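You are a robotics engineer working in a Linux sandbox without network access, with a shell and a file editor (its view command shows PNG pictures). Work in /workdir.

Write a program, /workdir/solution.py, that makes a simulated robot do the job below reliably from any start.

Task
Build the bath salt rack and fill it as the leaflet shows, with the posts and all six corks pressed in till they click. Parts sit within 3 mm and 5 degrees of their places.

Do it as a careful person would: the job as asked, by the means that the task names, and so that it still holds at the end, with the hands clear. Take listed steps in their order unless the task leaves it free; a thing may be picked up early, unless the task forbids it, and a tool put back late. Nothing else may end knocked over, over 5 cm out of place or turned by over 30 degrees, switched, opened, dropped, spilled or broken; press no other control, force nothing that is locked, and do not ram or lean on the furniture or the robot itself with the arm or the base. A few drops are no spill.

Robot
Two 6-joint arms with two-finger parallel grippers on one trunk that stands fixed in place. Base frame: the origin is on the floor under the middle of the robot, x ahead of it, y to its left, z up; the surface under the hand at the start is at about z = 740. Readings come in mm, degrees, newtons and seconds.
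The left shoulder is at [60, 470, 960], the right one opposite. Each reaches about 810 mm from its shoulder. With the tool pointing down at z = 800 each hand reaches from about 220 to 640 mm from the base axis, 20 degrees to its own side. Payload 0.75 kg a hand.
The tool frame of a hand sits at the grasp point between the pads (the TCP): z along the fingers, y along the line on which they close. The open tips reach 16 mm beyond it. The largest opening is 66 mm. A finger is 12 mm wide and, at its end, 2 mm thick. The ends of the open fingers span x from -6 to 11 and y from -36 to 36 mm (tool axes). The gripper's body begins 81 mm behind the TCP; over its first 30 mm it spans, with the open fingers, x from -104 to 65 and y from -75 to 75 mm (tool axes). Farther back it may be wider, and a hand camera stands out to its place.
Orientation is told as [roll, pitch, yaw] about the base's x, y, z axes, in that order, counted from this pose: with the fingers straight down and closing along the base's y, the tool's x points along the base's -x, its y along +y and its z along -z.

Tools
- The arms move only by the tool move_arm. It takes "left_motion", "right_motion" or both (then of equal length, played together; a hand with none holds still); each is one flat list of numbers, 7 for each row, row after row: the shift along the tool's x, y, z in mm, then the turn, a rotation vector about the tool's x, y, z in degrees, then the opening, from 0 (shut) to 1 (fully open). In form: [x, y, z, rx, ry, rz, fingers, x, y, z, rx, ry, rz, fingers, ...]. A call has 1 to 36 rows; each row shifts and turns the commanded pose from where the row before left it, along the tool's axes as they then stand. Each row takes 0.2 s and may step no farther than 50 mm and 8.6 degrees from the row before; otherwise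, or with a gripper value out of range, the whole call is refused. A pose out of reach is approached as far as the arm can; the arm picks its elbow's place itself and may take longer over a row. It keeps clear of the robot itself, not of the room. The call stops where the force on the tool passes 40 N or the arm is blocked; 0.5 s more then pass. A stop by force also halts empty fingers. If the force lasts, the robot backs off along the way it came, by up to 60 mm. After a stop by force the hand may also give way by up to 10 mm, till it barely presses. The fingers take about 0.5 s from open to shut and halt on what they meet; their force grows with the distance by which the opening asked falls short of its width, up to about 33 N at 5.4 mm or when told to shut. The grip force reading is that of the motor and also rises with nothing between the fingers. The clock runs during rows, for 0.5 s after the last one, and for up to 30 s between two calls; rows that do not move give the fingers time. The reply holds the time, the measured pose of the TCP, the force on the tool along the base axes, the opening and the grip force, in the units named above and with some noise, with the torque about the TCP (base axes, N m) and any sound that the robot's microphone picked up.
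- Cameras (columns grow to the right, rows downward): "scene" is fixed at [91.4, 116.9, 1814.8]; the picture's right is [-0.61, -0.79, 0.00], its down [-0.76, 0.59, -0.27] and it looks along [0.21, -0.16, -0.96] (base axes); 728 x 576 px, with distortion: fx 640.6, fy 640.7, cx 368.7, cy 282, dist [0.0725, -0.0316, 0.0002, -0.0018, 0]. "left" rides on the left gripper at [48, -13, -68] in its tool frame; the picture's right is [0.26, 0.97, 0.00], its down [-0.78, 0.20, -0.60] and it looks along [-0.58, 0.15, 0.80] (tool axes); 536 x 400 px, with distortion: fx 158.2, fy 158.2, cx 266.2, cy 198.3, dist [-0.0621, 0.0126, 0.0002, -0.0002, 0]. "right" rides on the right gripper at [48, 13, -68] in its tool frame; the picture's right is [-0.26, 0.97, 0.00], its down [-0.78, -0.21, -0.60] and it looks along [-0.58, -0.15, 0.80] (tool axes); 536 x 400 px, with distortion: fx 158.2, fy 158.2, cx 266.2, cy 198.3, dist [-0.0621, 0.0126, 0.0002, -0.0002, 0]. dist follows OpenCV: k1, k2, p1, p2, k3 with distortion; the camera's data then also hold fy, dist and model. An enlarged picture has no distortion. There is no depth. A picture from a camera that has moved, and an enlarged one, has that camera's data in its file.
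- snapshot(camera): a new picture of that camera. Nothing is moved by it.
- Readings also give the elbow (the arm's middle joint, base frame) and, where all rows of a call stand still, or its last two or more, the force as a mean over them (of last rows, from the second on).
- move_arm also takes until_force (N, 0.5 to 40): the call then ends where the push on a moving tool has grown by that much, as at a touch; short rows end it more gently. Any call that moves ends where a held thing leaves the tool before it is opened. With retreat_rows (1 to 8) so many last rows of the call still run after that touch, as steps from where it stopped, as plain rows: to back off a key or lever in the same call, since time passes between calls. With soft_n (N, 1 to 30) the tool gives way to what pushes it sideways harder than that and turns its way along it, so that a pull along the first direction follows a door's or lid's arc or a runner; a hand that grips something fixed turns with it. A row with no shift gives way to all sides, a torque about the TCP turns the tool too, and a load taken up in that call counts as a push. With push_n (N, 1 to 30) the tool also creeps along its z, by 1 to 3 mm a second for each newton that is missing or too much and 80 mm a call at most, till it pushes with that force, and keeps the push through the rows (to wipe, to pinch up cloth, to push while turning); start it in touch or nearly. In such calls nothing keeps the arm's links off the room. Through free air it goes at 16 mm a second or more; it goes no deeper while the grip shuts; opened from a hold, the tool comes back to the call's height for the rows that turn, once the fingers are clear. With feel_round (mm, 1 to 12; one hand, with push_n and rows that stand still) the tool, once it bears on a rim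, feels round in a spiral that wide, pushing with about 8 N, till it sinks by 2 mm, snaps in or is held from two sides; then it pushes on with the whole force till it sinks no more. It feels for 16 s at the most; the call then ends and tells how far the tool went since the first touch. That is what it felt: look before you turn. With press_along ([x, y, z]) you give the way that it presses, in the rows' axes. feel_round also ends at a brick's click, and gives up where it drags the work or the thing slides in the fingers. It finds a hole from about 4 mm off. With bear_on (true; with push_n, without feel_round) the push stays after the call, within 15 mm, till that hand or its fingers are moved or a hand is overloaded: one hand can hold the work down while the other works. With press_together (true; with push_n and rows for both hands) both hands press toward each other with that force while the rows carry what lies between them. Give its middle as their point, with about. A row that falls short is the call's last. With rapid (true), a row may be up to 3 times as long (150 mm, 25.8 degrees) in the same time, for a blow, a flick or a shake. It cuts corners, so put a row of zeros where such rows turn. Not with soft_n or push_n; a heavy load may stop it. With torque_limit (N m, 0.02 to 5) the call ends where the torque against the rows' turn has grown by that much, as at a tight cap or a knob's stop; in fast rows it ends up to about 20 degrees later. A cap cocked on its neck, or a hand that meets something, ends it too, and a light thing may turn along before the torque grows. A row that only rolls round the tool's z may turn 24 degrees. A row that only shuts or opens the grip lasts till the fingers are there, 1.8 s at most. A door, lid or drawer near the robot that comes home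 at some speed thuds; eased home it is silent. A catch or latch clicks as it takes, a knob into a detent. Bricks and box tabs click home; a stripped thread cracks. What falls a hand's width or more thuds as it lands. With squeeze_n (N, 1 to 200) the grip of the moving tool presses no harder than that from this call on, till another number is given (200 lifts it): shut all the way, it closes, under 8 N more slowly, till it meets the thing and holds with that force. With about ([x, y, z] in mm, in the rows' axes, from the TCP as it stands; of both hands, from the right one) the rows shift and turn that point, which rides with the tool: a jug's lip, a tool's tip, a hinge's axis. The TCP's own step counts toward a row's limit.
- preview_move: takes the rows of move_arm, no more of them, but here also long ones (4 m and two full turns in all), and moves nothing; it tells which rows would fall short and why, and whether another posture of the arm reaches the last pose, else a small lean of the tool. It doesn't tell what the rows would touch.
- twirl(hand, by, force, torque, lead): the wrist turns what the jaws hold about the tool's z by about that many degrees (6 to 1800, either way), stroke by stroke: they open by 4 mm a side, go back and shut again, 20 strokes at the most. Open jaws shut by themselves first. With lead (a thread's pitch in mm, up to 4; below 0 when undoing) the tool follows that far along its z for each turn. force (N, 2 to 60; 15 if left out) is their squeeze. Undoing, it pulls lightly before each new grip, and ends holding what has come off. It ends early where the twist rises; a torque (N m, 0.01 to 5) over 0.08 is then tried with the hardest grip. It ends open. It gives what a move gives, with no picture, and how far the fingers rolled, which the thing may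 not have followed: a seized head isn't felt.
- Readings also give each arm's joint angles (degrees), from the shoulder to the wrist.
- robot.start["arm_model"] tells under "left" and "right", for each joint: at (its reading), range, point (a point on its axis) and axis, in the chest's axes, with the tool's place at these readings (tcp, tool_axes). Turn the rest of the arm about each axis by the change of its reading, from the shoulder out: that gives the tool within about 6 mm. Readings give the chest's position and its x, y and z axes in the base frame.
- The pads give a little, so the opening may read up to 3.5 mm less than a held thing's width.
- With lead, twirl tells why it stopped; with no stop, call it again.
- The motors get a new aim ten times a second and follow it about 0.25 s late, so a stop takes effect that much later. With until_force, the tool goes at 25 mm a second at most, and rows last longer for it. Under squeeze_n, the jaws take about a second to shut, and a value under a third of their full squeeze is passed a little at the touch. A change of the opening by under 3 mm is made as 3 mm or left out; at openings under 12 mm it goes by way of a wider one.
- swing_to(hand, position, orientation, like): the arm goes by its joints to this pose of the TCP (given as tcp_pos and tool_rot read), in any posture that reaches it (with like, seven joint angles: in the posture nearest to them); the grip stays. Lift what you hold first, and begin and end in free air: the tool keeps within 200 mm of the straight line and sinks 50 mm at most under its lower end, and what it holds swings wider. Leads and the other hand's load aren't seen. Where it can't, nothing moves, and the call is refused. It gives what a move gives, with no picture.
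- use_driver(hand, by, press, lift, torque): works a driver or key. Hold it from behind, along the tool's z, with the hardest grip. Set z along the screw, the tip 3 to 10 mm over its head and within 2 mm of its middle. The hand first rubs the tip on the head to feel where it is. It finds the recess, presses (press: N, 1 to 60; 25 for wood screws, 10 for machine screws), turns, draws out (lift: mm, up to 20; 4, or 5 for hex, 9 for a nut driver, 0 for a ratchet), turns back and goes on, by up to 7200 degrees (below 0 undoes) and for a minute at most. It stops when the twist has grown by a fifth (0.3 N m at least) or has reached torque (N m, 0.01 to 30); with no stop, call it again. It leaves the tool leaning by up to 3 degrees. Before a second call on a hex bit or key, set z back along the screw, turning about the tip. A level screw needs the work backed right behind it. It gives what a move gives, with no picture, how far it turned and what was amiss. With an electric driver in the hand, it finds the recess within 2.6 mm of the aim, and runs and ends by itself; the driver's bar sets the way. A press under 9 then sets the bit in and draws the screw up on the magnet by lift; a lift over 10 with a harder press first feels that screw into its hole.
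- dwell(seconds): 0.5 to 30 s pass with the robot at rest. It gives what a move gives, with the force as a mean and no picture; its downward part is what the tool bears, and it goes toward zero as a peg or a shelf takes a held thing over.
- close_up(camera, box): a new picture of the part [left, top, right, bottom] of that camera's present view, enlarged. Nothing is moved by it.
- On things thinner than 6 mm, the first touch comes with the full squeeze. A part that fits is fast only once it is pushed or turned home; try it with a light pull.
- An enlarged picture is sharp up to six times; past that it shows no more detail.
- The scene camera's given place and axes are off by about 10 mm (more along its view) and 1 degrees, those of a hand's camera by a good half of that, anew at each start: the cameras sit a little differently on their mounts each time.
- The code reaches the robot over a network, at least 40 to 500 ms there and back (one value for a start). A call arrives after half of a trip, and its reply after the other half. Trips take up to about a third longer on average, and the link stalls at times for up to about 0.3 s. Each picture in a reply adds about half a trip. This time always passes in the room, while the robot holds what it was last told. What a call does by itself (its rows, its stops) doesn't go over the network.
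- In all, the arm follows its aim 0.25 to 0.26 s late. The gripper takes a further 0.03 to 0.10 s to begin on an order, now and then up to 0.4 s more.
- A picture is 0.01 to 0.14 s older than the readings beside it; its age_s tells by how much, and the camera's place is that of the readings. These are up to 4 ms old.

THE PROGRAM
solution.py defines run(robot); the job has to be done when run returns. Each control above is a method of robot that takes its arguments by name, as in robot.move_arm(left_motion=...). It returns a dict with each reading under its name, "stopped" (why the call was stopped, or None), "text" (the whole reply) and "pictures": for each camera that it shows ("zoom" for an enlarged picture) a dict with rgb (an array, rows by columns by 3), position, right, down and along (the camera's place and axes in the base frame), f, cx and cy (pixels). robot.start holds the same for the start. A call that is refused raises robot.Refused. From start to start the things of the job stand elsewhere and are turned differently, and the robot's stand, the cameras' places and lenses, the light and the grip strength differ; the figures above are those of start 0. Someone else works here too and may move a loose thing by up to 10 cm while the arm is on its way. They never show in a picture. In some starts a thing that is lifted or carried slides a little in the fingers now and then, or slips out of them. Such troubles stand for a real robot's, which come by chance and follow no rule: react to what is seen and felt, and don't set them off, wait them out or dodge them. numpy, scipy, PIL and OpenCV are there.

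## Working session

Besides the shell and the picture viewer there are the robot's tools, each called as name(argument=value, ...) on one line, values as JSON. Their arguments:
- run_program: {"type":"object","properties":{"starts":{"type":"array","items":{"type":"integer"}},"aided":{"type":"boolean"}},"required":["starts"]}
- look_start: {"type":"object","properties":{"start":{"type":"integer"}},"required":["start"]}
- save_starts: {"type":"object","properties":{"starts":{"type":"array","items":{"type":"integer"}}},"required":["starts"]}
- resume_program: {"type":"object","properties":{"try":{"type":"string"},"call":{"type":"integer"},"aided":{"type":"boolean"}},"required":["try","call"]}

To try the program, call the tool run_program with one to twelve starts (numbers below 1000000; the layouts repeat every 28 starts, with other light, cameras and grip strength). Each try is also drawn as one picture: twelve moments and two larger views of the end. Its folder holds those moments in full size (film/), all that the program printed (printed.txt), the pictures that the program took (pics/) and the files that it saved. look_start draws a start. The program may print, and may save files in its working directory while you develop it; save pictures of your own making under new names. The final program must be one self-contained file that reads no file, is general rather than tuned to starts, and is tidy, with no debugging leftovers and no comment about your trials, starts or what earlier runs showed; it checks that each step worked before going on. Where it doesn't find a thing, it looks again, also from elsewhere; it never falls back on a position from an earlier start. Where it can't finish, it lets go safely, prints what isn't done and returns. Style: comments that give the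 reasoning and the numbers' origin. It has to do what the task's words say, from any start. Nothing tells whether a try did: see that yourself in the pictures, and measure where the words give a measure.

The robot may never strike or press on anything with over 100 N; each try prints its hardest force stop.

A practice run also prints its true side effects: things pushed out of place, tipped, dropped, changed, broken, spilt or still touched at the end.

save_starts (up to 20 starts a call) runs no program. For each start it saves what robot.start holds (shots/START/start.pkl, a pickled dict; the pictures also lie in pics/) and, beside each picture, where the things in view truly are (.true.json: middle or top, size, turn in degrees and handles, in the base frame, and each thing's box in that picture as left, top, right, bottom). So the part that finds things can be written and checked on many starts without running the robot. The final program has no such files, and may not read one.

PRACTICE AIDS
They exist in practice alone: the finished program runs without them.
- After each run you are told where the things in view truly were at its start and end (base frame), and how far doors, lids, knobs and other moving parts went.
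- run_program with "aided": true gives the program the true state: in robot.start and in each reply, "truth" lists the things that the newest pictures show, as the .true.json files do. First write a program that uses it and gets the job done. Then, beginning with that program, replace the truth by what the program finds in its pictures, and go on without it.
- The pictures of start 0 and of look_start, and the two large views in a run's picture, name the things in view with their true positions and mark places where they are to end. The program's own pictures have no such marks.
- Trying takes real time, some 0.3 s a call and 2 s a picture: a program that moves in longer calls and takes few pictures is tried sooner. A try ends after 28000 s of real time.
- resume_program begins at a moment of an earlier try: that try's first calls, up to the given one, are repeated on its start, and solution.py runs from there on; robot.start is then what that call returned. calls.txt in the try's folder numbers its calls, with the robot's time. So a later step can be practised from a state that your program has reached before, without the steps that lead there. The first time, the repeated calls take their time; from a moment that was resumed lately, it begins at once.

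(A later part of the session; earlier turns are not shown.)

```bash
cd /workdir && cat src/60_world.py src/65_survey.py
```

```text
# ----------------------------------------------------------------------------------------------
# What is known of the table.
# ----------------------------------------------------------------------------------------------
class World:
    """The things, and one Kalman filter for the arms' errors and the places of the three big things.

    The big things lie flat on the table, so every sight of one also tells the camera's tilt and height.
    """
    # The task gives a hand's error as some millimetres and 2 to 6 degrees.  Fits from many postures put
    # the degrees in the wrist's zeros and the millimetres in the shoulder's place, and leave about 1 mm.
    ARM_DOUBT = np.array([0.5, 0.4, 0.4, 2.2, 2.2, 2.2] + [5, 5, 3, 0.2, 0.2, 0] + [1.0, 1.0, 1.0, 0.25, 0.25, 0.2])

    def __init__(self, robot):
        self.hands = [Hand(robot, 'left'), Hand(robot, 'right')]
        self.left, self.right = self.hands
        self.things = []
        self.edge = None                        # the table's front edge, as a pose on the cork board
        self.covariance = np.diag(np.r_[self.ARM_DOUBT, self.ARM_DOUBT, np.zeros(9)] ** 2)
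        self.last_look = {hand: hand.reading for hand in self.hands}

    def all(self, kind):
        return [thing for thing in self.things if thing.kind == kind]

    def the(self, kind):
        return next(iter(self.all(kind)), None)

    def family(self, base):
        return [thing for thing in self.things if thing is base or thing.on is base]

    def besides(self, things):
        return [thing for thing in self.things if thing not in things]

    def _slots(self, owner):
        if owner in self.hands:
            return 18 * self.hands.index(owner) + np.arange(18)
        return 36 + 3 * ON_TABLE.index(owner.kind) + np.arange(3)

    def put(self, base, T):
        move = T @ inverse(base.T)
        for thing in self.family(base):
            thing.T = move @ thing.T

    def unsettle(self, base, mm, degrees):
        """Notes that a big thing may have been shifted and turned by about so much."""
        slots = self._slots(base)
        self.covariance[slots, slots] += np.array([mm, mm, degrees]) ** 2

    def _forget_posture(self, hand):
        """The last six errors hold only near the posture in which they were seen."""
        travel = difference(hand.reading, self.last_look[hand])
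        self.last_look[hand] = hand.reading
        keep, slots = np.exp(-0.02 - norm(travel[:3]) / 300 - norm(travel[3:]) / 60), self._slots(hand)[12:]
        self.covariance[slots] *= keep
        self.covariance[:, slots] *= keep
        self.covariance[slots, slots] += (1 - keep ** 2) * self.ARM_DOUBT[12:] ** 2
        return (keep - 1) * hand.errors[12:]

    def _sight(self, hand, base):
        """How a big thing shifts and turns in the hand's view, about the tool, with each of the errors."""
        A = np.zeros((6, len(self.covariance)))
        A[:, self._slots(hand)] = -hand.sensitivity()
        A[:, self._slots(base)] = np.c_[np.eye(6)[:, :2], np.r_[np.radians(np.cross(Z, (hand.T - base.T)[:3, 3])), Z]]
        return A

    def spotted(self, hand, base, T):
        """Puts a big thing where a search by colour saw it, which is good to 7 mm and 3 degrees in the hand's view."""
        self.put(base, T)
        slots = self._slots(base)
        self.covariance[slots], self.covariance[:, slots] = 0, 0
        self.unsettle(base, 60, 12)
        ray = base.T[:3, 3] - hand.T[:3, 3]
        across = np.cross(unit(ray), [X, Y])
        H = np.r_[np.c_[across, np.radians(np.cross(ray, across))], [np.r_[0 * Z, Z]]] @ self._sight(hand, base)
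        HP = H @ self.covariance
        self.covariance -= HP.T @ np.linalg.solve(HP @ H.T + np.diag([7.0, 7.0, 3.0]) ** 2, HP)

    def locate(self, hand, pictures, base, least=0.5):
        """Fits a big thing, with all that sits on it, and shares the surprise between it and the arm."""
        self._correct(hand, pictures, np.r_[np.zeros(12), self._forget_posture(hand)])
        seen_from, pivot, A = hand.T, hand.T[:3, 3], self._sight(hand, base)
        family, before, best, covariance = self.family(base), base.T, None, self.covariance
        # If it isn't where it was left, it was pushed: the arm's errors don't jump.
        for mm, degrees in ((0, 0), (2.5, 1), (7, 3)):
            wider = covariance.copy()
            wider[self._slots(base), self._slots(base)] += np.array([mm, mm, degrees]) ** 2
            fit = Fit(pictures, family, self.besides(family), pivot, np.linalg.cholesky(A @ wider @ A.T))
            self.put(base, before)
            if fit.count > 30 and fit.match > (best.match + 0.04 if best else least):
                best, self.covariance = fit, wider
            if best and best.match > 0.72:
                break
        trace('  locate', hand.side, base.name, round((best or fit).match, 2), int(fit.count), best and best.spread @ best.state, best and np.linalg.norm(best.spread, axis=1))
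        if best is None:
            show(pictures[-1], family, self.besides(family), 'lost')
            return False
        S = A @ self.covariance @ A.T
        gain = self.covariance @ A.T @ np.linalg.inv(S)
        change = gain @ best.spread @ best.state
        self.covariance += gain @ (best.doubt - S) @ gain.T
        for big in self.things:
            if big.kind in ON_TABLE:
                dx, dy, dyaw = change[self._slots(big)]
                self.put(big, flat_pose(big.T[0, 3] + dx, big.T[1, 3] + dy, heading(big.T[:, 0]) + dyaw))
        for each in self.hands:
            self._correct(each, pictures if each is hand else [], change[self._slots(each)])
        # The filter is linear; what it leaves over is taken up here, so that the camera sees the thing as fitted.
        exact = base.T @ inverse(best.move @ before) @ seen_from
        self._correct(hand, pictures, np.r_[np.zeros(12), difference(exact, hand.T)])
        show(pictures[-1], family, self.besides(family), base.kind)
        return True

    @staticmethod
    def _correct(hand, pictures, change):
        before = hand.T
        hand.errors += change
        hand.update()
        for picture in pictures:
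            picture.T = hand.T @ inverse(before) @ picture.T

    def refine(self, pictures, thing, spread, pivot=None, axes=None, tries=3, least=0.45):
        """Fits one small thing; spread is along the axes, by default its own.  A poor fit leaves it where it was."""
        before, best = thing.T, None
        spread = np.kron(np.eye(2), thing.T[:3, :3] if axes is None else axes) @ np.diag(spread)
        pivot = thing.middle if pivot is None else pivot
        for _ in range(tries):
            fit = Fit(pictures, [thing], self.besides([thing]), pivot, spread)
            thing.T = before
            if best is None or fit.match > best.match:
                best = fit
            if best.match > 0.75:
                break
        thing.T = best.move @ before
        trace('  refine', thing.name, round(best.match, 2), int(best.count), best.spread @ best.state, np.sqrt(np.diag(best.doubt)))
        show(pictures[-1], [thing], self.besides([thing]), thing.kind)
        found = best.match > least and best.count > 12
        thing.T = thing.T if found else before
        return found

    # ---- room to move

    def on_table(self, points):
        """How far points lie within the table's front edge."""
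        return apply(inverse(self.the('cork board').T @ self.edge), points)[..., 0]

    def room_behind(self, points):
        """How far points are from the strangers behind the boards, which are kept clear of as a whole.

        The leaflet starts 2 cm behind the boards and leans back by 30 degrees; beside it, past the
        cork board, stand things up to 16 cm high, a hand's width back.
        """
        board = self.the('cork board')
        if board is None or board.T[2, 3] < 0:
            return points[:, 2] - TABLE_Z - 165
        x = points[:, 0] - board.T[0, 3] - 100
        y, z = points[:, 1] - board.T[1, 3], points[:, 2] - TABLE_Z
        return np.minimum(np.maximum(0.87 * (15 - x) + 0.5 * z, 75 - y), np.maximum(60 - x, z - 165))

    def clearance(self, hand, T, width, skip=(), load=False):
        """The least gap between the gripper at T (with its load, if asked) and anything else, up to 40 mm."""
        parts = [finger_points(FINGER_CLOUD, width, side) for side in (1, -1)]
        if load and hand.held:
            parts.append(apply(hand.grip, hand.held.shape.fixed[::4, 0]))
        points = apply(T, np.concatenate(parts + [hand.body]))
        gaps = np.minimum(points[:, 2] - TABLE_Z, self.room_behind(points))
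        for thing in self.things:
            if thing is not hand.held and thing not in skip:
                near = np.sum((points - thing.middle) ** 2, axis=1) < (thing.shape.radius + 45) ** 2
                if near.any():
                    gaps[near] = np.minimum(gaps[near], thing.shape.distance(apply(inverse(thing.T), points[near])))
        gaps[-len(hand.body):] -= 6                 # the body is known less well than the fingers
        return min(40.0, float(gaps.min()))

    def travel(self, hand, T):
        """Goes to T by the lowest way that keeps 25 mm clear, or as clear as its ends are."""
        start, width = hand.T, max(hand.width, hand.opening)
        ends = [self.clearance(hand, end, width, load=True) for end in (start, T)]
        best = None
        for up, down in sorted(((a, b) for a in (0, 40, 80, 130, 190) for b in (0, 40, 80, 130, 190)), key=sum):
            high = [hand.drawn_in(shifted(end, rise * Z)) if rise else end for end, rise in ((start, up), (T, down))]
            legs = [hand.line(start, high[0], 120) if up else [], hand.swing(*high),
                    hand.line(high[1], T, 120) if down else []]
            path, short = sum(legs, []), 0.0
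            if min(q[4] for q in path) < min(10, hand.q[4] - 2) or np.abs(np.diff([hand.q] + path, axis=0)).max() > 30:
                continue
            for q in path:
                at = hand.pose_at(q)
                # The faster the arm, the more it cuts corners; near the ends it is slow.
                need = min([25.0] + [gap - 1 + 0.25 * norm(at[:2, 3] - end[:2, 3]) for gap, end in zip(ends, (start, T))])
                short = max(short, need - self.clearance(hand, at, width, load=True))
                if best and short >= best[0]:
                    break
            if best is None or short < best[0]:
                best = short, path, up, down
            if short <= 0:
                break
        if best is None or best[0] > 12:
            raise Trouble(f'the {hand.side} arm has no free way')
        trace(' travel', hand.side, T[:3, 3], best[0], best[2:], len(best[1]), hand.angles(T),
              hand.held and max(angle_between((hand.pose_at(q) @ hand.grip)[:3, 2], Z) for q in best[1]))
        hand.run(best[1])


# ----------------------------------------------------------------------------------------------
# Finding things.
# ----------------------------------------------------------------------------------------------
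def around(thing, margin):
    """The corners of a box round a thing, for framing it."""
    points = apply(thing.T, thing.shape.fixed[:, 0])
    return lattice(np.c_[points.min(axis=0) - margin, points.max(axis=0) + margin], 1e3)


def stock_of(board):
    """What a board holds in places of its own.  Each is checked before it is taken."""
    if board.kind == 'tube board':
        return [Thing('tube', board.T @ pose((x, y, PLATE)), board) for x, y in TUBE_HOLES]
    if board.kind == 'cork board':
        return ([Thing('post', board.T @ pose((x, y, CORK_STRIP_TOP - POST_LOW)), board) for x, y in POST_HOLES]
                + [Thing('rail', board.T @ pose(RAIL_ON_BOARD), board)])
    return []


class Scout:
    # Points to look at, within the arms' reach: for a board (mirrored for the right one) and for the foot.
    LOOKOUTS = {'tube board': [(420, 280), (480, 160), (380, 380), (520, 300)],
                'cork board': [(420, -280), (480, -160), (380, -380), (520, -300)],
                'foot': [(440, -60), (440, 60), (380, -120), (380, 120), (500, -120), (500, 120)]}
    # Views for loose corks: a point on the cork board, and the tool's azimuth and tilt.
    CORK_VIEWS = [((-50, 20), 0, 15), ((-30, 110), 40, 20), ((70, 0), 0, 0), ((-40, -150), -20, 10),
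                  ((-40, 260), 40, 15), ((60, 200), 40, 10), ((-60, 380), 50, 25)]

    def __init__(self, world):
        self.world = world

    def park(self, hand):
        """Takes a hand out of the other's way, in front of its own shoulder.  A load stays upright."""
        T = tool_pose((260, hand.sign * 500, 1040), 0, 0)
        if hand.held:
            R = turn(-heading(hand.T[:, 2] - 0.2 * hand.T[:, 0]) * Z) @ hand.T[:3, :3]
            T = pose(T[:3, 3] + (60 + hand.link.hand * R[0, 2]) * X, R)
        if norm(difference(T, hand.T)[:3]) > 40:
            self.world.travel(hand, T)

    def make_way(self, hand):
        self.park(self.world.hands[hand is self.world.left])

    def face(self, hand, point, distance, azimuth=0, tilt=10):
        """Takes an empty hand's camera to that distance from a point, which it then sees beside the fingers.

        They leave the view free from 16 degrees behind the tool's axis to 28 degrees ahead of it.
        """
        options = []
        for a in azimuth + np.arange(-40, 41, 20):
            for t in range(0, 55, 5):
                eye = point - distance * tool_pose(point, a, t + 6)[:3, 2]
                T = tool_pose(eye, a, t) @ pose(-hand.mount[:3, 3])
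                options.append((hand.awkwardness(T) + abs(a - azimuth) / 40 + abs(t - tilt) / 15, T))
        for cost, T in sorted(options, key=lambda option: option[0]):
            if cost < np.inf and not hand.held and self.world.clearance(hand, T, FULL_OPENING) > 25:
                self.make_way(hand)
                hand.opening = FULL_OPENING
                self.world.travel(hand, T)
                return True
        return False

    # ---- the big things

    def prepare(self):
        """Raises both hands clear of the table, and measures their cameras' places."""
        for hand in self.world.hands:
            hand.run(hand.swing(hand.T, tool_pose((300, hand.sign * 300, 1120), 0, 15)))
        for hand in self.world.hands:
            for tilt in (0, 25, 10):
                if hand.calibrate_camera():
                    break
                hand.run(hand.swing(hand.T, tool_pose((300, hand.sign * (300 + 4 * tilt), 1100), 0, tilt)))

    def find_big(self, kind):
        """Searches for a board or the foot from one lookout after another, and measures it from close by."""
        world, base = self.world, self.world.the(kind)
        if base is None:
            base = Thing(kind, pose(-1000 * Z))
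            world.things += [base] + stock_of(base)
        for x, y in self.LOOKOUTS[kind]:
            hand, side = world.left if y > 0 else world.right, np.sign(y) * (kind != 'foot')
            if not self.face(hand, np.array([x, y, TABLE_Z]), 450, 0, 15):
                continue
            picture = hand.picture()
            others = [thing for thing in world.things if thing.kind in ON_TABLE and thing is not base]
            score, T = spot_slab(picture, kind, range(-40, 41, 4) if side else range(-90, 90, 4), others, side)
            trace('spot', kind, float(score), T[:2, 3], heading(T[:, 0]))
            if score < 0.35:
                continue
            world.spotted(hand, base, T @ pose(R=turn(180 * Z * (T[:3, 0] @ base.T[:3, 0] < 0))))
            if world.locate(hand, [picture], base, 0.45) and self.face(hand, base.middle, 330):
                picture = hand.picture(around(base, 15))
                if world.locate(hand, [picture], base, 0.55) and (side or self._turn_label(picture, base)):
                    return picture
        raise Trouble(f'the {kind} is not to be found')

    def _turn_label(self, picture, foot):
        """Turns the bare foot's frame round if its white label lies at +x.  Its wood is 0.7 more tinted."""
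        if self.world.family(foot) != [foot]:
            return True
        tints = []
        for x in (-26, 26):
            pixels = picture.project(apply(foot.T, [(x, y, FOOT_SIZE[2]) for y in range(-36, 37, 2)]))
            seen = picture.shows(pixels)
            tints.append(np.median(picture.sample(picture.tint, pixels)[seen].sum(axis=1)) if seen.sum() > 12 else np.nan)
        if tints[0] > tints[1]:
            foot.T = foot.T @ pose(R=turn(180 * Z))
        return abs(tints[0] - tints[1]) > 0.3

    def name_tubes(self, picture):
        """Gives each tube its salt's name, looking from right above those that this picture doesn't show."""
        world, tubes = self.world, self.world.all('tube')
        hues = [salt_hue(picture, tube, world.things) for tube in tubes]
        for i, tube in list(enumerate(tubes)) * 2:
            if hues[i] is None and self.face(world.left, tube.at(0, 0, TUBE_LENGTH), 220, -20, 5):
                picture = world.left.picture(around(tube.on, 15))
                if world.locate(world.left, [picture], tube.on):
                    hues = [salt_hue(picture, t, world.things) if hue is None else hue for t, hue in zip(tubes, hues)]
        if None in hues:
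            raise Trouble('the colours of the salts are not seen')
        misses = np.abs(wrap(np.subtract.outer(hues, list(HUES.values()))))
        trace('hues', np.array(hues))
        for i, k in zip(*linear_sum_assignment(misses ** 2)):
            tubes[i].name = list(HUES)[k] + ' tube'

    def find_edge(self):
        world, board = self.world, self.world.the('cork board')
        for x, y in ((-120, 200), (-160, 100), (-200, 0), (-260, 0)):
            if self.face(world.right, board.at(x, y, 0), 330, 0, 5):
                picture = world.right.picture()
                edge = front_edge(picture) if world.locate(world.right, [picture], board) else None
                if edge is not None:
                    world.edge = inverse(board.T) @ edge
                    return
        raise Trouble("the table's edge is not to be found")

    # ---- corks

    def loose_corks(self):
        """Those on the table count as sitting on the cork board too, since they are measured from it."""
        return [cork for cork in self.world.all('cork') if cork.on is self.world.the('cork board')]

    def _clues(self, point, distance, azimuth, tilt, reach):
        """Goes to look at a point, and returns what a picture of so many mm round it says, if anything."""
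        world, hand, board = self.world, self.world.right, self.world.the('cork board')
        if not self.face(hand, point, distance, azimuth, tilt):
            return None
        pictures = [hand.picture(point + lattice([(-reach, reach)] * 2 + [(0, 0)], 1e3))]
        for _ in range(2):
            if world.locate(hand, pictures, board):
                clues = next((c for c in (Clues(p, world.things) for p in pictures) if c.usable), None)
                if clues:
                    return clues
            pictures.append(hand.picture())
        return None

    def find_corks(self):
        """Forgets the loose corks and searches for them anew, view by view, until all six are known."""
        world, board, views = self.world, self.world.the('cork board'), []
        world.things = world.besides(self.loose_corks())
        for (x, y), azimuth, tilt in self.CORK_VIEWS:
            before = board.T
            clues = self._clues(board.at(x, y, 10), 330, azimuth, tilt, 170)
            for old in views:
                old.picture.T = board.T @ inverse(before) @ old.picture.T
            views += [clues] if clues else []
            tried = []
            while len(views) > 1 and len(world.all('cork')) < 6 and len(tried) < 16:
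                blobs = [(size, near) for view in views for size, near in view.blobs()
                         if size > 2.5 and all(norm(near - old) > 9 for old in tried) and near[2] < TABLE_Z + 70
                         and world.on_table(near) > -8 and world.room_behind(near[None])[0] > 5]
                if not blobs:
                    break
                tried.append(max(blobs, key=lambda blob: blob[0])[1])
                merit, cork = identify_cork(views, world.things, tried[-1])
                if merit > 1.0:
                    trace('CORK', merit, cork.middle, angle_between(cork.axis, Z), heading(cork.axis))
                    cork.on, cork.sure = board, merit > 1.7 and cork.axis[2] > 0.995
                    world.things.append(cork)
                    for view in views:
                        view.explain([cork])
            if len(world.all('cork')) == 6:
                break
        for view in views: show(view.picture, world.all('cork'), world.besides(world.all('cork')), 'corks')

    def examine(self, cork):
        """Makes sure from close by how a cork lies."""
        world, board = self.world, self.world.the('cork board')
        near, views = apply(inverse(board.T), cork.middle), []
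        world.things.remove(cork)
        for azimuth in (-25, 35):
            before = board.T
            clues = self._clues(board.at(*near), 190, azimuth, 15, 75)
            for old in views:
                old.picture.T = board.T @ inverse(before) @ old.picture.T
            views += [clues] if clues else []
        merit, found = identify_cork(views, world.things, board.at(*near)) if views else (0, None)
        if merit < 1.0:
            raise Lost(cork)
        cork.T, cork.sure = found.T, True
        world.things.append(cork)
        trace('EXAMINED', merit, cork.middle, angle_between(cork.axis, Z), heading(cork.axis))
        show(views[-1].picture, [cork], world.besides([cork]), 'examined')

    def free_spot(self):
        """A point on the cork board's far side from the rack, with nothing but table 5 cm round it."""
        world, hand, board = self.world, self.world.right, self.world.the('cork board')
        for tilt in (5, 20):
            if self.face(hand, board.at(-30, -200, 0), 300, 0, tilt):
                picture = hand.picture()
                if world.locate(hand, [picture], board):
                    table = from_above(picture, TABLE_Z)[1]
                    for x, y in ((x, y) for y in (-200, -270, -340) for x in (-70, 0, 70)):
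                        spot = board.at(x, y, 0)
                        if np.mean(table[np.linalg.norm((GRID - spot)[..., :2], axis=-1) < 50]) > 0.97:
                            return np.array([x, y, 0.0])
        raise Trouble('there is no free spot on the table')
```

```bash
cd /workdir && cat src/40_kin.py src/45_gripper.py src/50_hand.py dev/debug.py dev/aid.py dev/pre.py exp/full.py
```

```text
# ----------------------------------------------------------------------------------------------
# The arms: waist, shoulder and elbow, then a wrist whose three axes meet in one point.
# ----------------------------------------------------------------------------------------------
class Linkage:
    """Kinematics of an arm.  Both arms' angles count the same way here: right-handed about +z or +y."""
    CRANK = np.degrees(np.arctan2(60, 300))     # the elbow sits 60 mm ahead of the upper arm's 300 mm line

    def __init__(self, model, chest):
        points = np.array(model['point'])
        self.shoulder = points[1] + chest
        self.upper, self.fore = norm(points[3] - points[1]), norm(points[5] - points[3])
        self.hand = norm(np.array(model['tcp']) - points[5])
        self.limits = np.delete(np.array(model['range']), 2, axis=0)    # the third joint is a dummy

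    def frames(self, q):
        """The tool's pose, and a point and an axis for each joint."""
        waist = turn(q[0] * Z)
        elbow = self.shoulder + waist @ turn((q[1] + self.CRANK) * Y) @ Z * self.upper
        fore = waist @ turn((q[1] + q[2]) * Y)
        wrist = elbow + fore[:, 2] * self.fore
        rolled = fore @ turn(q[3] * Z)
        R = rolled @ turn(q[4] * Y) @ turn(q[5] * Z)
        return (pose(wrist + R[:, 2] * self.hand, R), np.array([self.shoulder] * 2 + [elbow] + [wrist] * 3),
                np.array([Z, waist[:, 1], waist[:, 1], fore[:, 2], rolled[:, 1], R[:, 2]]))

    def forward(self, q):
        return self.frames(q)[0]

    def jacobian(self, q, point=None):
        """Motion of the point (mm) and turn of the tool (radians) for each radian of each joint."""
        T, points, axes = self.frames(q)
        return np.r_[np.cross(axes, (T[:3, 3] if point is None else point) - points).T, axes.T]

    def stretch(self, T):
        return norm(T[:3, 3] - T[:3, 2] * self.hand - self.shoulder)

    def angles(self, T):
        """The joint angles for a tool pose, elbow up; beyond its reach the arm just points there."""
        wrist = T[:3, 3] - T[:3, 2] * self.hand - self.shoulder
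        d = min(norm(wrist), self.upper + self.fore - 0.1)
        rise = np.degrees(np.arccos((self.upper ** 2 + d ** 2 - self.fore ** 2) / (2 * self.upper * d)))
        drop = np.degrees(np.arccos((self.fore ** 2 + d ** 2 - self.upper ** 2) / (2 * self.fore * d)))
        lean = angle_between(Z, wrist)
        M = (turn(heading(wrist) * Z) @ turn((lean + drop) * Y)).T @ T[:3, :3]
        return np.array([heading(wrist), lean - rise - self.CRANK, rise + drop + self.CRANK,
                         heading(M[:, 2]), angle_between(Z, M[:, 2]), heading((-M[2, 0], M[2, 1]))])


# The gripper in its tool frame.  The fingers were triangulated in the hand cameras' pictures; y counts
# from a finger's pad.  The other parts are boxes (x, y, z ranges) round what the scene camera shows.
FULL_OPENING = 66.0
TIP_Z, TIP_X = 16.3, (-2.2, 7.6)
PAD_X = sum(TIP_X) / 2
FINGER_PARTS = [
    [(x, y, TIP_Z) for x in TIP_X for y in (0, 2.1)] + [(x, y, -40) for x in (-23, 19) for y in (5, 26.5)],
    [(x, y, z) for x, z in ((19, -40), (26, -47), (26, -57), (17, -81), (-23, -40), (-27, -54), (-22, -81))
     for y in (6, 27)]]
FINGER_EDGES = [((TIP_X[1], 0, TIP_Z), (TIP_X[0], 0, TIP_Z)), ((TIP_X[0], 0, TIP_Z), (-23.5, 6, -42.7)),
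                ((TIP_X[1], 2.1, TIP_Z), (18.2, 24.6, -35.7))]
BODY_PARTS = [((-38, 30), (-75, 75), (-112, -81)),       # the fingers' slide
              ((-32, 32), (-32, 32), (-230, -112)),      # motor and wrist
              ((-106, -32), (-25, 25), (-160, -96))]     # the bracket opposite the camera
CAMERA_BOX = ((42, 68), (-12, 12), (-90, -62))           # y from the camera's own place


def finger_points(points, width, side):
    points = np.array(points, float)
    points[..., 1] = side * (points[..., 1] + width / 2)
    return points


def finger_outline(width):
    """The fingers' edges that stand out against the background, as a thing that can be fitted."""
    shape = Shape()
    for side in (1, -1):
        for a, b in finger_points(FINGER_EDGES, width, side):
            shape.line(a, b, X - Z, X - Z)
    return Thing('fingers', np.eye(4), shape=shape)


def finger_mask(picture, tool, width, margin):
    """1 for the pixels whose rays meet a finger that is grown by the margin."""
    step = 4
    columns, rows = [np.arange(step / 2 - 0.5, n, step) for n in picture.size]
    rays = picture.rays(np.stack(np.meshgrid(columns, rows), axis=-1)) @ tool[:3, :3]
    eye, mask = apply(inverse(tool), picture.eye), np.zeros(len(rays), bool)
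    for side in (1, -1):
        for part in FINGER_PARTS:
            planes = ConvexHull(finger_points(part, width, side)).equations
            closing = rays @ planes[:, :3].T
            t = (margin - planes[:, 3] - planes[:, :3] @ eye) / np.where(closing == 0, 1e-9, closing)
            enter, leave = np.where(closing < 0, t, 0).max(axis=1), np.where(closing >= 0, t, np.inf).min(axis=1)
            mask |= np.maximum(enter, 0) < leave
    return cv2.resize(mask.reshape(len(rows), -1).astype(np.float32), tuple(picture.size))


def finger_cloud():
    """Points on the outside of a finger, closer together toward its tip."""
    points = []
    for z in (TIP_Z, 13, 9, 5, 0, -6, -13, -21, -30, -40):
        s = (TIP_Z - z) / (TIP_Z + 40)
        low, high = np.array([TIP_X[0], 0]) + s * np.array([-21, 5]), np.array([TIP_X[1], 2.1]) + s * np.array([11.5, 24.4])
        points += [(x, y, z) for x in np.linspace(low[0], high[0], 3) for y in (low[1], high[1])]
    return np.r_[points, lattice(((-27, 26), (6, 27), (-81, -50)), 18)]


FINGER_CLOUD = finger_cloud()


class Trouble(Exception):
    """A step did not work out; whoever catches this looks again and tries anew."""


class Lost(Trouble):
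    def __init__(self, thing):
        super().__init__(f'the {thing.name} is not where it was')
        self.thing = thing


class Stuck(Trouble):
    """The load has to be put down and taken anew."""


class Hand:
    """One arm with its gripper and camera.  Poses are true ones: the readings, put right by the errors."""
    STIFFNESS = np.radians([43, 265, 227, 10.4, 37, 10.4]) * 1000   # N mm a degree: this arm type's servo gains
    PACE = np.array([6, 6, 7, 14, 10, 14])                          # most degrees a row, in free air
    MOST_STRETCH = 597.0                                            # shoulder to wrist; straight at 606

    def __init__(self, robot, side):
        self.robot, self.side = robot, side
        self.sign = 1 if side == 'left' else -1
        self.link = Linkage(robot.start['arm_model'][side], np.array(robot.start['chest position']))
        self.errors = np.zeros(18)              # of the joints' zeros, of the shoulder's pose, and what is left
        self.trim = np.zeros(6)                 # how far each joint has lately had to be aimed off
        self.held, self.grip = None, None       # a thing, and its pose in the tool frame
        self.span, self.origin = 0.0, None      # its width there, and the seat that it came from
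        self.heard = ''
        self._read(robot.start)
        self.command, self.opening = self.reading.copy(), FULL_OPENING
        self.lens = Picture(robot.start['pictures'][side])
        self.mount = self.given_mount = inverse(self.reading) @ self.lens.T
        self.body = np.concatenate([lattice(part, 16) for part in BODY_PARTS]
                                   + [lattice(CAMERA_BOX, 13) + self.mount[1, 3] * Y])

    # ---- where the hand is

    def _read(self, reply):
        roll, pitch, yaw = reply[self.side + '_tool_rot']
        self.width = reply[self.side + '_gripper_width']
        self.force = np.array(reply[self.side + '_ft_force'])
        self.update(pose(reply[self.side + '_tcp_pos'], turn(yaw * Z) @ turn(pitch * Y) @ turn(roll * X) @ FINGERS_DOWN))

    def update(self, reading=None):
        self.reading = self.reading if reading is None else reading
        self.base = nudged(pose(self.link.shoulder), self.errors[6:12]) @ pose(-self.link.shoulder)
        self.q = self.link.angles(self.reading)
        self.T = self.pose_at(self.q)
        if self.held:
            self.held.T = self.T @ self.grip

    def pose_at(self, q):
        return nudged(self.base @ self.link.forward(q + self.errors[:6]), self.errors[12:])

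    def _as_built(self, T):
        return inverse(self.base) @ nudged(T, -self.errors[12:])

    def angles(self, T):
        return self.link.angles(self._as_built(T)) - self.errors[:6]

    def sensitivity(self):
        """How the tool shifts and turns with each of the errors."""
        J, base = self.link.jacobian(self.q), np.eye(6)
        base[:3, 3:] = np.radians(np.cross(np.eye(3), self.T[:3, 3] - self.link.shoulder)).T
        return np.c_[np.r_[np.radians(J[:3]), J[3:]], base, np.eye(6)]

    def spare_reach(self, T):
        return self.MOST_STRETCH - self.link.stretch(self._as_built(T))

    def drawn_in(self, T):
        """T, moved toward the shoulder if it is out of reach."""
        wrist = apply(T, -self.link.hand * Z)
        return shifted(T, unit(wrist - self.link.shoulder) * min(0, self.spare_reach(T) - 4))

    def awkwardness(self, T):
        """0 for an easy posture; infinite out of reach, near a joint's end, or with the wrist straight."""
        spare = self.spare_reach(T)
        if not 0 < spare < 370:
            return np.inf
        q = self.angles(T)
        if np.any(q < self.link.limits[:, 0] + 10) or np.any(q > self.link.limits[:, 1] - 10) or q[4] < 16:
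            return np.inf
        return (max(0, 12 - spare) / 8 + max(0, 35 - q[4]) / 10 + max(0, abs(q[3]) - 45) / 60
                + max(0, abs(q[5]) - 100) / 100)

    # ---- moving

    def _play(self, commands):
        """Sends commanded poses, one a row, and raises Trouble if the arm stops early."""
        rows, last = [], self.command
        for T in commands:
            step = inverse(last) @ T
            shift, spin = step[:3, 3], turn_of(step)
            n = int(max(norm(shift) / 48, norm(spin) / 8.3)) + 1
            rows += [[*(turn(-spin * i / n) @ shift / n), *(spin / n), self.opening / FULL_OPENING] for i in range(n)]
            last = T
        self.command, sent = last, self.command
        for first in range(0, len(rows), 36):
            flat = [float(v) for row in rows[first:first + 36] for v in row]
            try:
                reply = self.robot.move_arm(**{self.side + '_motion': flat})
            except self.robot.Refused as refusal:
                self.command = sent
                raise Trouble(f'the {self.side} arm refused: {refusal}')
            for row in rows[first:first + 36]:
                sent = sent @ pose(row[:3], turn(row[3:6]))
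            self._read(reply)
            self.heard += ' '.join(line for line in reply['text'].splitlines() if line.startswith('heard'))
            if reply['stopped'] or 'commanded pose is now' in reply['text']:
                self.command = self.reading.copy()
                raise Trouble(f"the {self.side} arm stopped: {reply['stopped'] or 'a row fell short'}")

    # The next two were measured by coming to a dozen postures from both sides.  Only the shoulder's
    # figures change much: they grow with the lever of the gripper's weight.

    def _lever(self, q):
        return norm((apply(self.link.forward(q), -110 * Z) - self.link.shoulder)[:2])

    def friction(self, q):
        """The degrees by which each joint trails its aim."""
        return np.array([0.12, 0.05 + 0.0015 * self._lever(q), 0.35, 0.2, 0.2, 0.15])

    def sag(self, q):
        """The degrees by which each joint must be aimed off to come to rest at q."""
        return np.array([0, 0.95 - 0.0029 * self._lever(q), -0.15, 0.4, -0.15, -0.2]) + self.trim

    def give(self, q, point, force):
        """The degrees by which each joint must be aimed off to bear with a force (N) at a point of the tool.

        Aiming the tool straight on instead would push sideways too, since the arm is softer some ways.
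        """
        return self.link.jacobian(q, apply(self.link.forward(q), point))[:3].T @ force / self.STIFFNESS

    def aim(self, aims):
        """Plays joint aims, one set a row, with the sag on top."""
        self._play([self.link.forward(q + self.sag(q)) for q in aims])

    def _leads(self, path):
        """For each row, what friction takes from each joint, going by the way that it last moved."""
        last, way, leads = self.q, np.zeros(6), []
        for q in path:
            moves = np.abs(q - last) > 0.08
            way, last = np.where(moves, np.sign(q - last), way), np.where(moves, q, last)
            leads.append(way * self.friction(q))
        return np.array(leads)

    def run(self, path, free=True):
        """Follows joint angles, one set a row.  In free air the miss at the end goes into the trim."""
        aims = list(path + self._leads(path))
        # At the end the lead is taken back, so that nothing creeps while a picture is taken.
        self.aim(aims + [aims[-1]] * 2 + [path[-1]])
        if free:
            self.trim += 0.4 * np.clip(path[-1] - self.q, -1, 1)

    def line(self, start, end, speed):
        """The joint angles of a straight way, at that many mm a second."""
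        step = difference(end, start)
        n = int(max(norm(step[:3]), 3 * norm(step[3:])) / (0.2 * speed)) + 1
        return [self.angles(nudged(start, step * (i + 1) / n)) for i in range(n)]

    def swing(self, start, end):
        """The joint angles of a way that is straight for the joints, and eased at both ends."""
        a, b = self.angles(start), self.angles(end)
        n = int(np.max(np.abs(b - a) / self.PACE) * np.pi / 2) + 2
        return [a + (b - a) * (1 - np.cos(np.pi * (i + 1) / n)) / 2 for i in range(n)]

    def glide(self, T, speed=50.0, free=True):
        self.run(self.line(self.T, T, speed), free)

    def tremble(self, q):
        """Stays at q with a dying tremor that breaks the joints' friction, so that none sticks short."""
        self.aim([q + size * self.friction(q) for size in np.linspace(2.0, 0.8, 8) * (-1) ** np.arange(8)] + [q])

    def settle(self, T, points, within=1.5):
        """Goes to T and corrects until the points (tool frame) are that near their aims."""
        if norm(difference(T, self.T)[:3]) > 4:
            self.glide(T)
        q = self.angles(T)
        for _ in range(5):
            miss = apply(T, points) - apply(self.T, points)
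            trace('    settle', miss.ravel(), difference(T, self.T)[3:], self.trim)
            if np.linalg.norm(miss * (1, 1, 0.7), axis=-1).max() < within:
                return
            self.tremble(q)
            self.trim += 0.5 * np.clip(q - self.q, -1, 1)
        trace('    settle', (apply(T, points) - apply(self.T, points)).ravel(), 'gave up')

    def peck(self, poses, point):
        """Goes through five poses, and at the last three a point of the tool bears down with 3 N."""
        path = [self.angles(T) for T in poses]
        self.aim([q + lead + self.give(q, point, -force * Z)
                  for q, lead, force in zip(path, self._leads(path), (0, 0, 2, 3, 3))])

    def bear(self, T, point, force):
        """Stays at T and lets the push of a point of the tool grow to that force (N), straight down."""
        q = self.angles(T)
        give = self.give(q, point, -force * Z)
        now = self.link.angles(self.command) - self.sag(q)
        goal = q + give + np.clip(give, -self.friction(q), self.friction(q))
        self.aim([now + (goal - now) * share for share in (0.35, 0.7, 1, 1)])

    def relax(self):
        """Takes the load off the joints where they stand."""
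        self.aim([self.q] * 2)

    def rise(self, by, speed=50.0):
        self.glide(self.drawn_in(shifted(self.T, by * Z)), speed, free=False)

    def open_to(self, opening):
        self.opening = float(np.clip(opening, 0, FULL_OPENING))
        self._play([self.command] * 3)

    # ---- looking

    def picture(self, around=None):
        """A new picture; enlarged, if points are given, so that it just holds them."""
        if around is None:
            data = self.robot.snapshot(camera=self.side)['pictures'][self.side]
        else:
            self.lens.T, size = self.T @ self.mount, self.lens.size
            pixels = np.clip(self.lens.project(around), 0, size)
            low, high = pixels.min(axis=0), pixels.max(axis=0)
            half = size / 2 * np.clip(np.max((high - low + 12) / size), 1 / 5, 0.6)
            middle = np.clip((low + high) / 2, half, size - half)
            box = [int(v) for v in np.r_[middle - half, middle + half]]
            data = self.robot.close_up(camera=self.side, box=box)['pictures']['zoom']
        picture = Picture(data)
        self.update(picture.T @ inverse(self.given_mount))
        picture.T = self.T @ self.mount
        picture.blind = finger_mask(picture, self.T, self.width, 1.5)
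        return picture

    def calibrate_camera(self):
        """The camera sits up to 12 mm off its given place.  Its view of the open fingers tells where."""
        tips = np.concatenate([finger_points([(0, 0, 24), (16, 14, -20), (-18, 0, -25)], self.width, s) for s in (1, -1)])
        pictures = [self.picture(), self.picture(apply(self.T, tips))]
        for picture in pictures:
            picture.T, picture.blind = self.given_mount, 0 * picture.blind
        spread = np.diag([4.5, 4.5, 4.5, 0.35, 0.35, 0.35])
        fit = max((Fit(pictures, [finger_outline(self.width)], [], self.given_mount[:3, 3], spread) for _ in range(5)),
                  key=lambda fit: fit.match)
        trace('mount', self.side, fit.match, fit.spread @ fit.state)
        if fit.match > 0.65:
            self.mount = inverse(fit.move) @ self.given_mount
        return fit.match > 0.65


import os,pickle
np.set_printoptions(suppress=True,linewidth=220,precision=1)
LOG=open('log.txt','w'); NSHOW=[0]; CALLS=[0]
def trace(*a): print(f'[{CALLS[0]}]',*[round(x,2) if isinstance(x,float) else x for x in a],file=LOG,flush=True)
def show(pic,things,others,tag):
    s=1.5;im=cv2.resize(pic.rgb[...,::-1].astype(np.uint8),None,fx=s,fy=s,interpolation=cv2.INTER_CUBIC)
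    e=Edges(pic,things,others) if things else None
    if e and e.count:
        o,st=e.nearest(1.5)
        for p,a,b in zip(e.pixels,o,st):
            cv2.circle(im,tuple(int(v) for v in ((p+.5)*s-.5)*4),4,(0,255,0) if b>.25 and abs(a)<1 else (255,80,0),-1,cv2.LINE_AA,2)
    os.makedirs('v',exist_ok=True);NSHOW[0]+=1
    cv2.imwrite(f'v/{CALLS[0]:04d}_{NSHOW[0]%100:02d}_{tag.replace(" ","")}.jpg',im,[cv2.IMWRITE_JPEG_QUALITY,85])
class Spy:
    def __init__(s,r): s.r=r;s.start=r.start;s.Refused=r.Refused;s.truth=r.start.get('truth')
    def __getattr__(s,n):
        def f(**k):
            CALLS[0]+=1;x=getattr(s.r,n)(**k)
            if 'truth' in x: s.truth=x['truth']
            t=[l for l in x['text'].splitlines() if not l.startswith(('left','right','chest','time','stops so','taken')) and 'times; it has' not in l]
            if t: trace('      ROBOT:',' | '.join(t))
            return x
        return f
import sys,types
def _reg():
    m=sys.modules.setdefault(Hand.__module__,types.ModuleType(Hand.__module__))
    for k,v in list(globals().items()):
        if isinstance(v,type) and not hasattr(m,k): setattr(m,k,v)
class _P(pickle.Pickler):
    def persistent_id(s,o):
        if isinstance(o,Spy): return 'robot'
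        if isinstance(o,type) and globals().get(o.__name__) is o: return o.__name__
def checkpoint(W,tag=''):
    os.makedirs('cp',exist_ok=True);trace('CHECKPOINT',tag)
    with open(f'cp/{CALLS[0]}.pkl','wb') as f: _P(f).dump(W)
def restore(robot,run,n):
    class U(pickle.Unpickler):
        def persistent_load(s,i): return robot if i=='robot' else globals()[i]
    CALLS[0]=n
    return U(open(f'/workdir/runs/{run}/cp/{n}.pkl','rb')).load()
def from_truth(W,tr):
    kinds={'salt rack foot':'foot','rack rail':'rail','salt tube':'tube','rack post':'post','tube cork':'cork'}
    T=[]
    for t in tr:
        k=kinds.get(t['name'])
        if k and not t['tilt']: T.append(Thing(k,flat_pose(*t['centre'][:2],t['yaw']+90,t['foot_top_z'][0])))
    cb=Thing('cork board',[w for w in T if w.kind=='rail'][0].T@pose(-np.array(RAIL_ON_BOARD)));cb.T[2,3]=740
    u=[w for w in T if w.kind=='tube'];tb=Thing('tube board',pose(np.r_[np.mean([w.T[:2,3] for w in u],0),740],u[0].T[:3,:3]))
    for w in T:
        if w.kind=='tube': w.on=tb
        elif w.T[2,3]>745: w.on=cb
    W.things=T+[cb,tb]
    for k in ON_TABLE: W.unsettle(W.the(k),1,.5)
def tru(robot,name): return [(t['centre'],t['yaw'],t['tilt']) for t in robot.truth if name in t['name']]
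def jmove(h,T):
    a,b=h.q,h.angles(T);n=int(np.abs((b-a)/[4,4,4,8,7,8]).max())+1
    h.run([a+(b-a)*(i+1)/n for i in range(n)])
import traceback
_run=run
def run(robot):
    try: body(Spy(robot))
    except Exception as e:
        trace(traceback.format_exc());print('ended',repr(e)[:80])
def body(robot): _run(robot)
```

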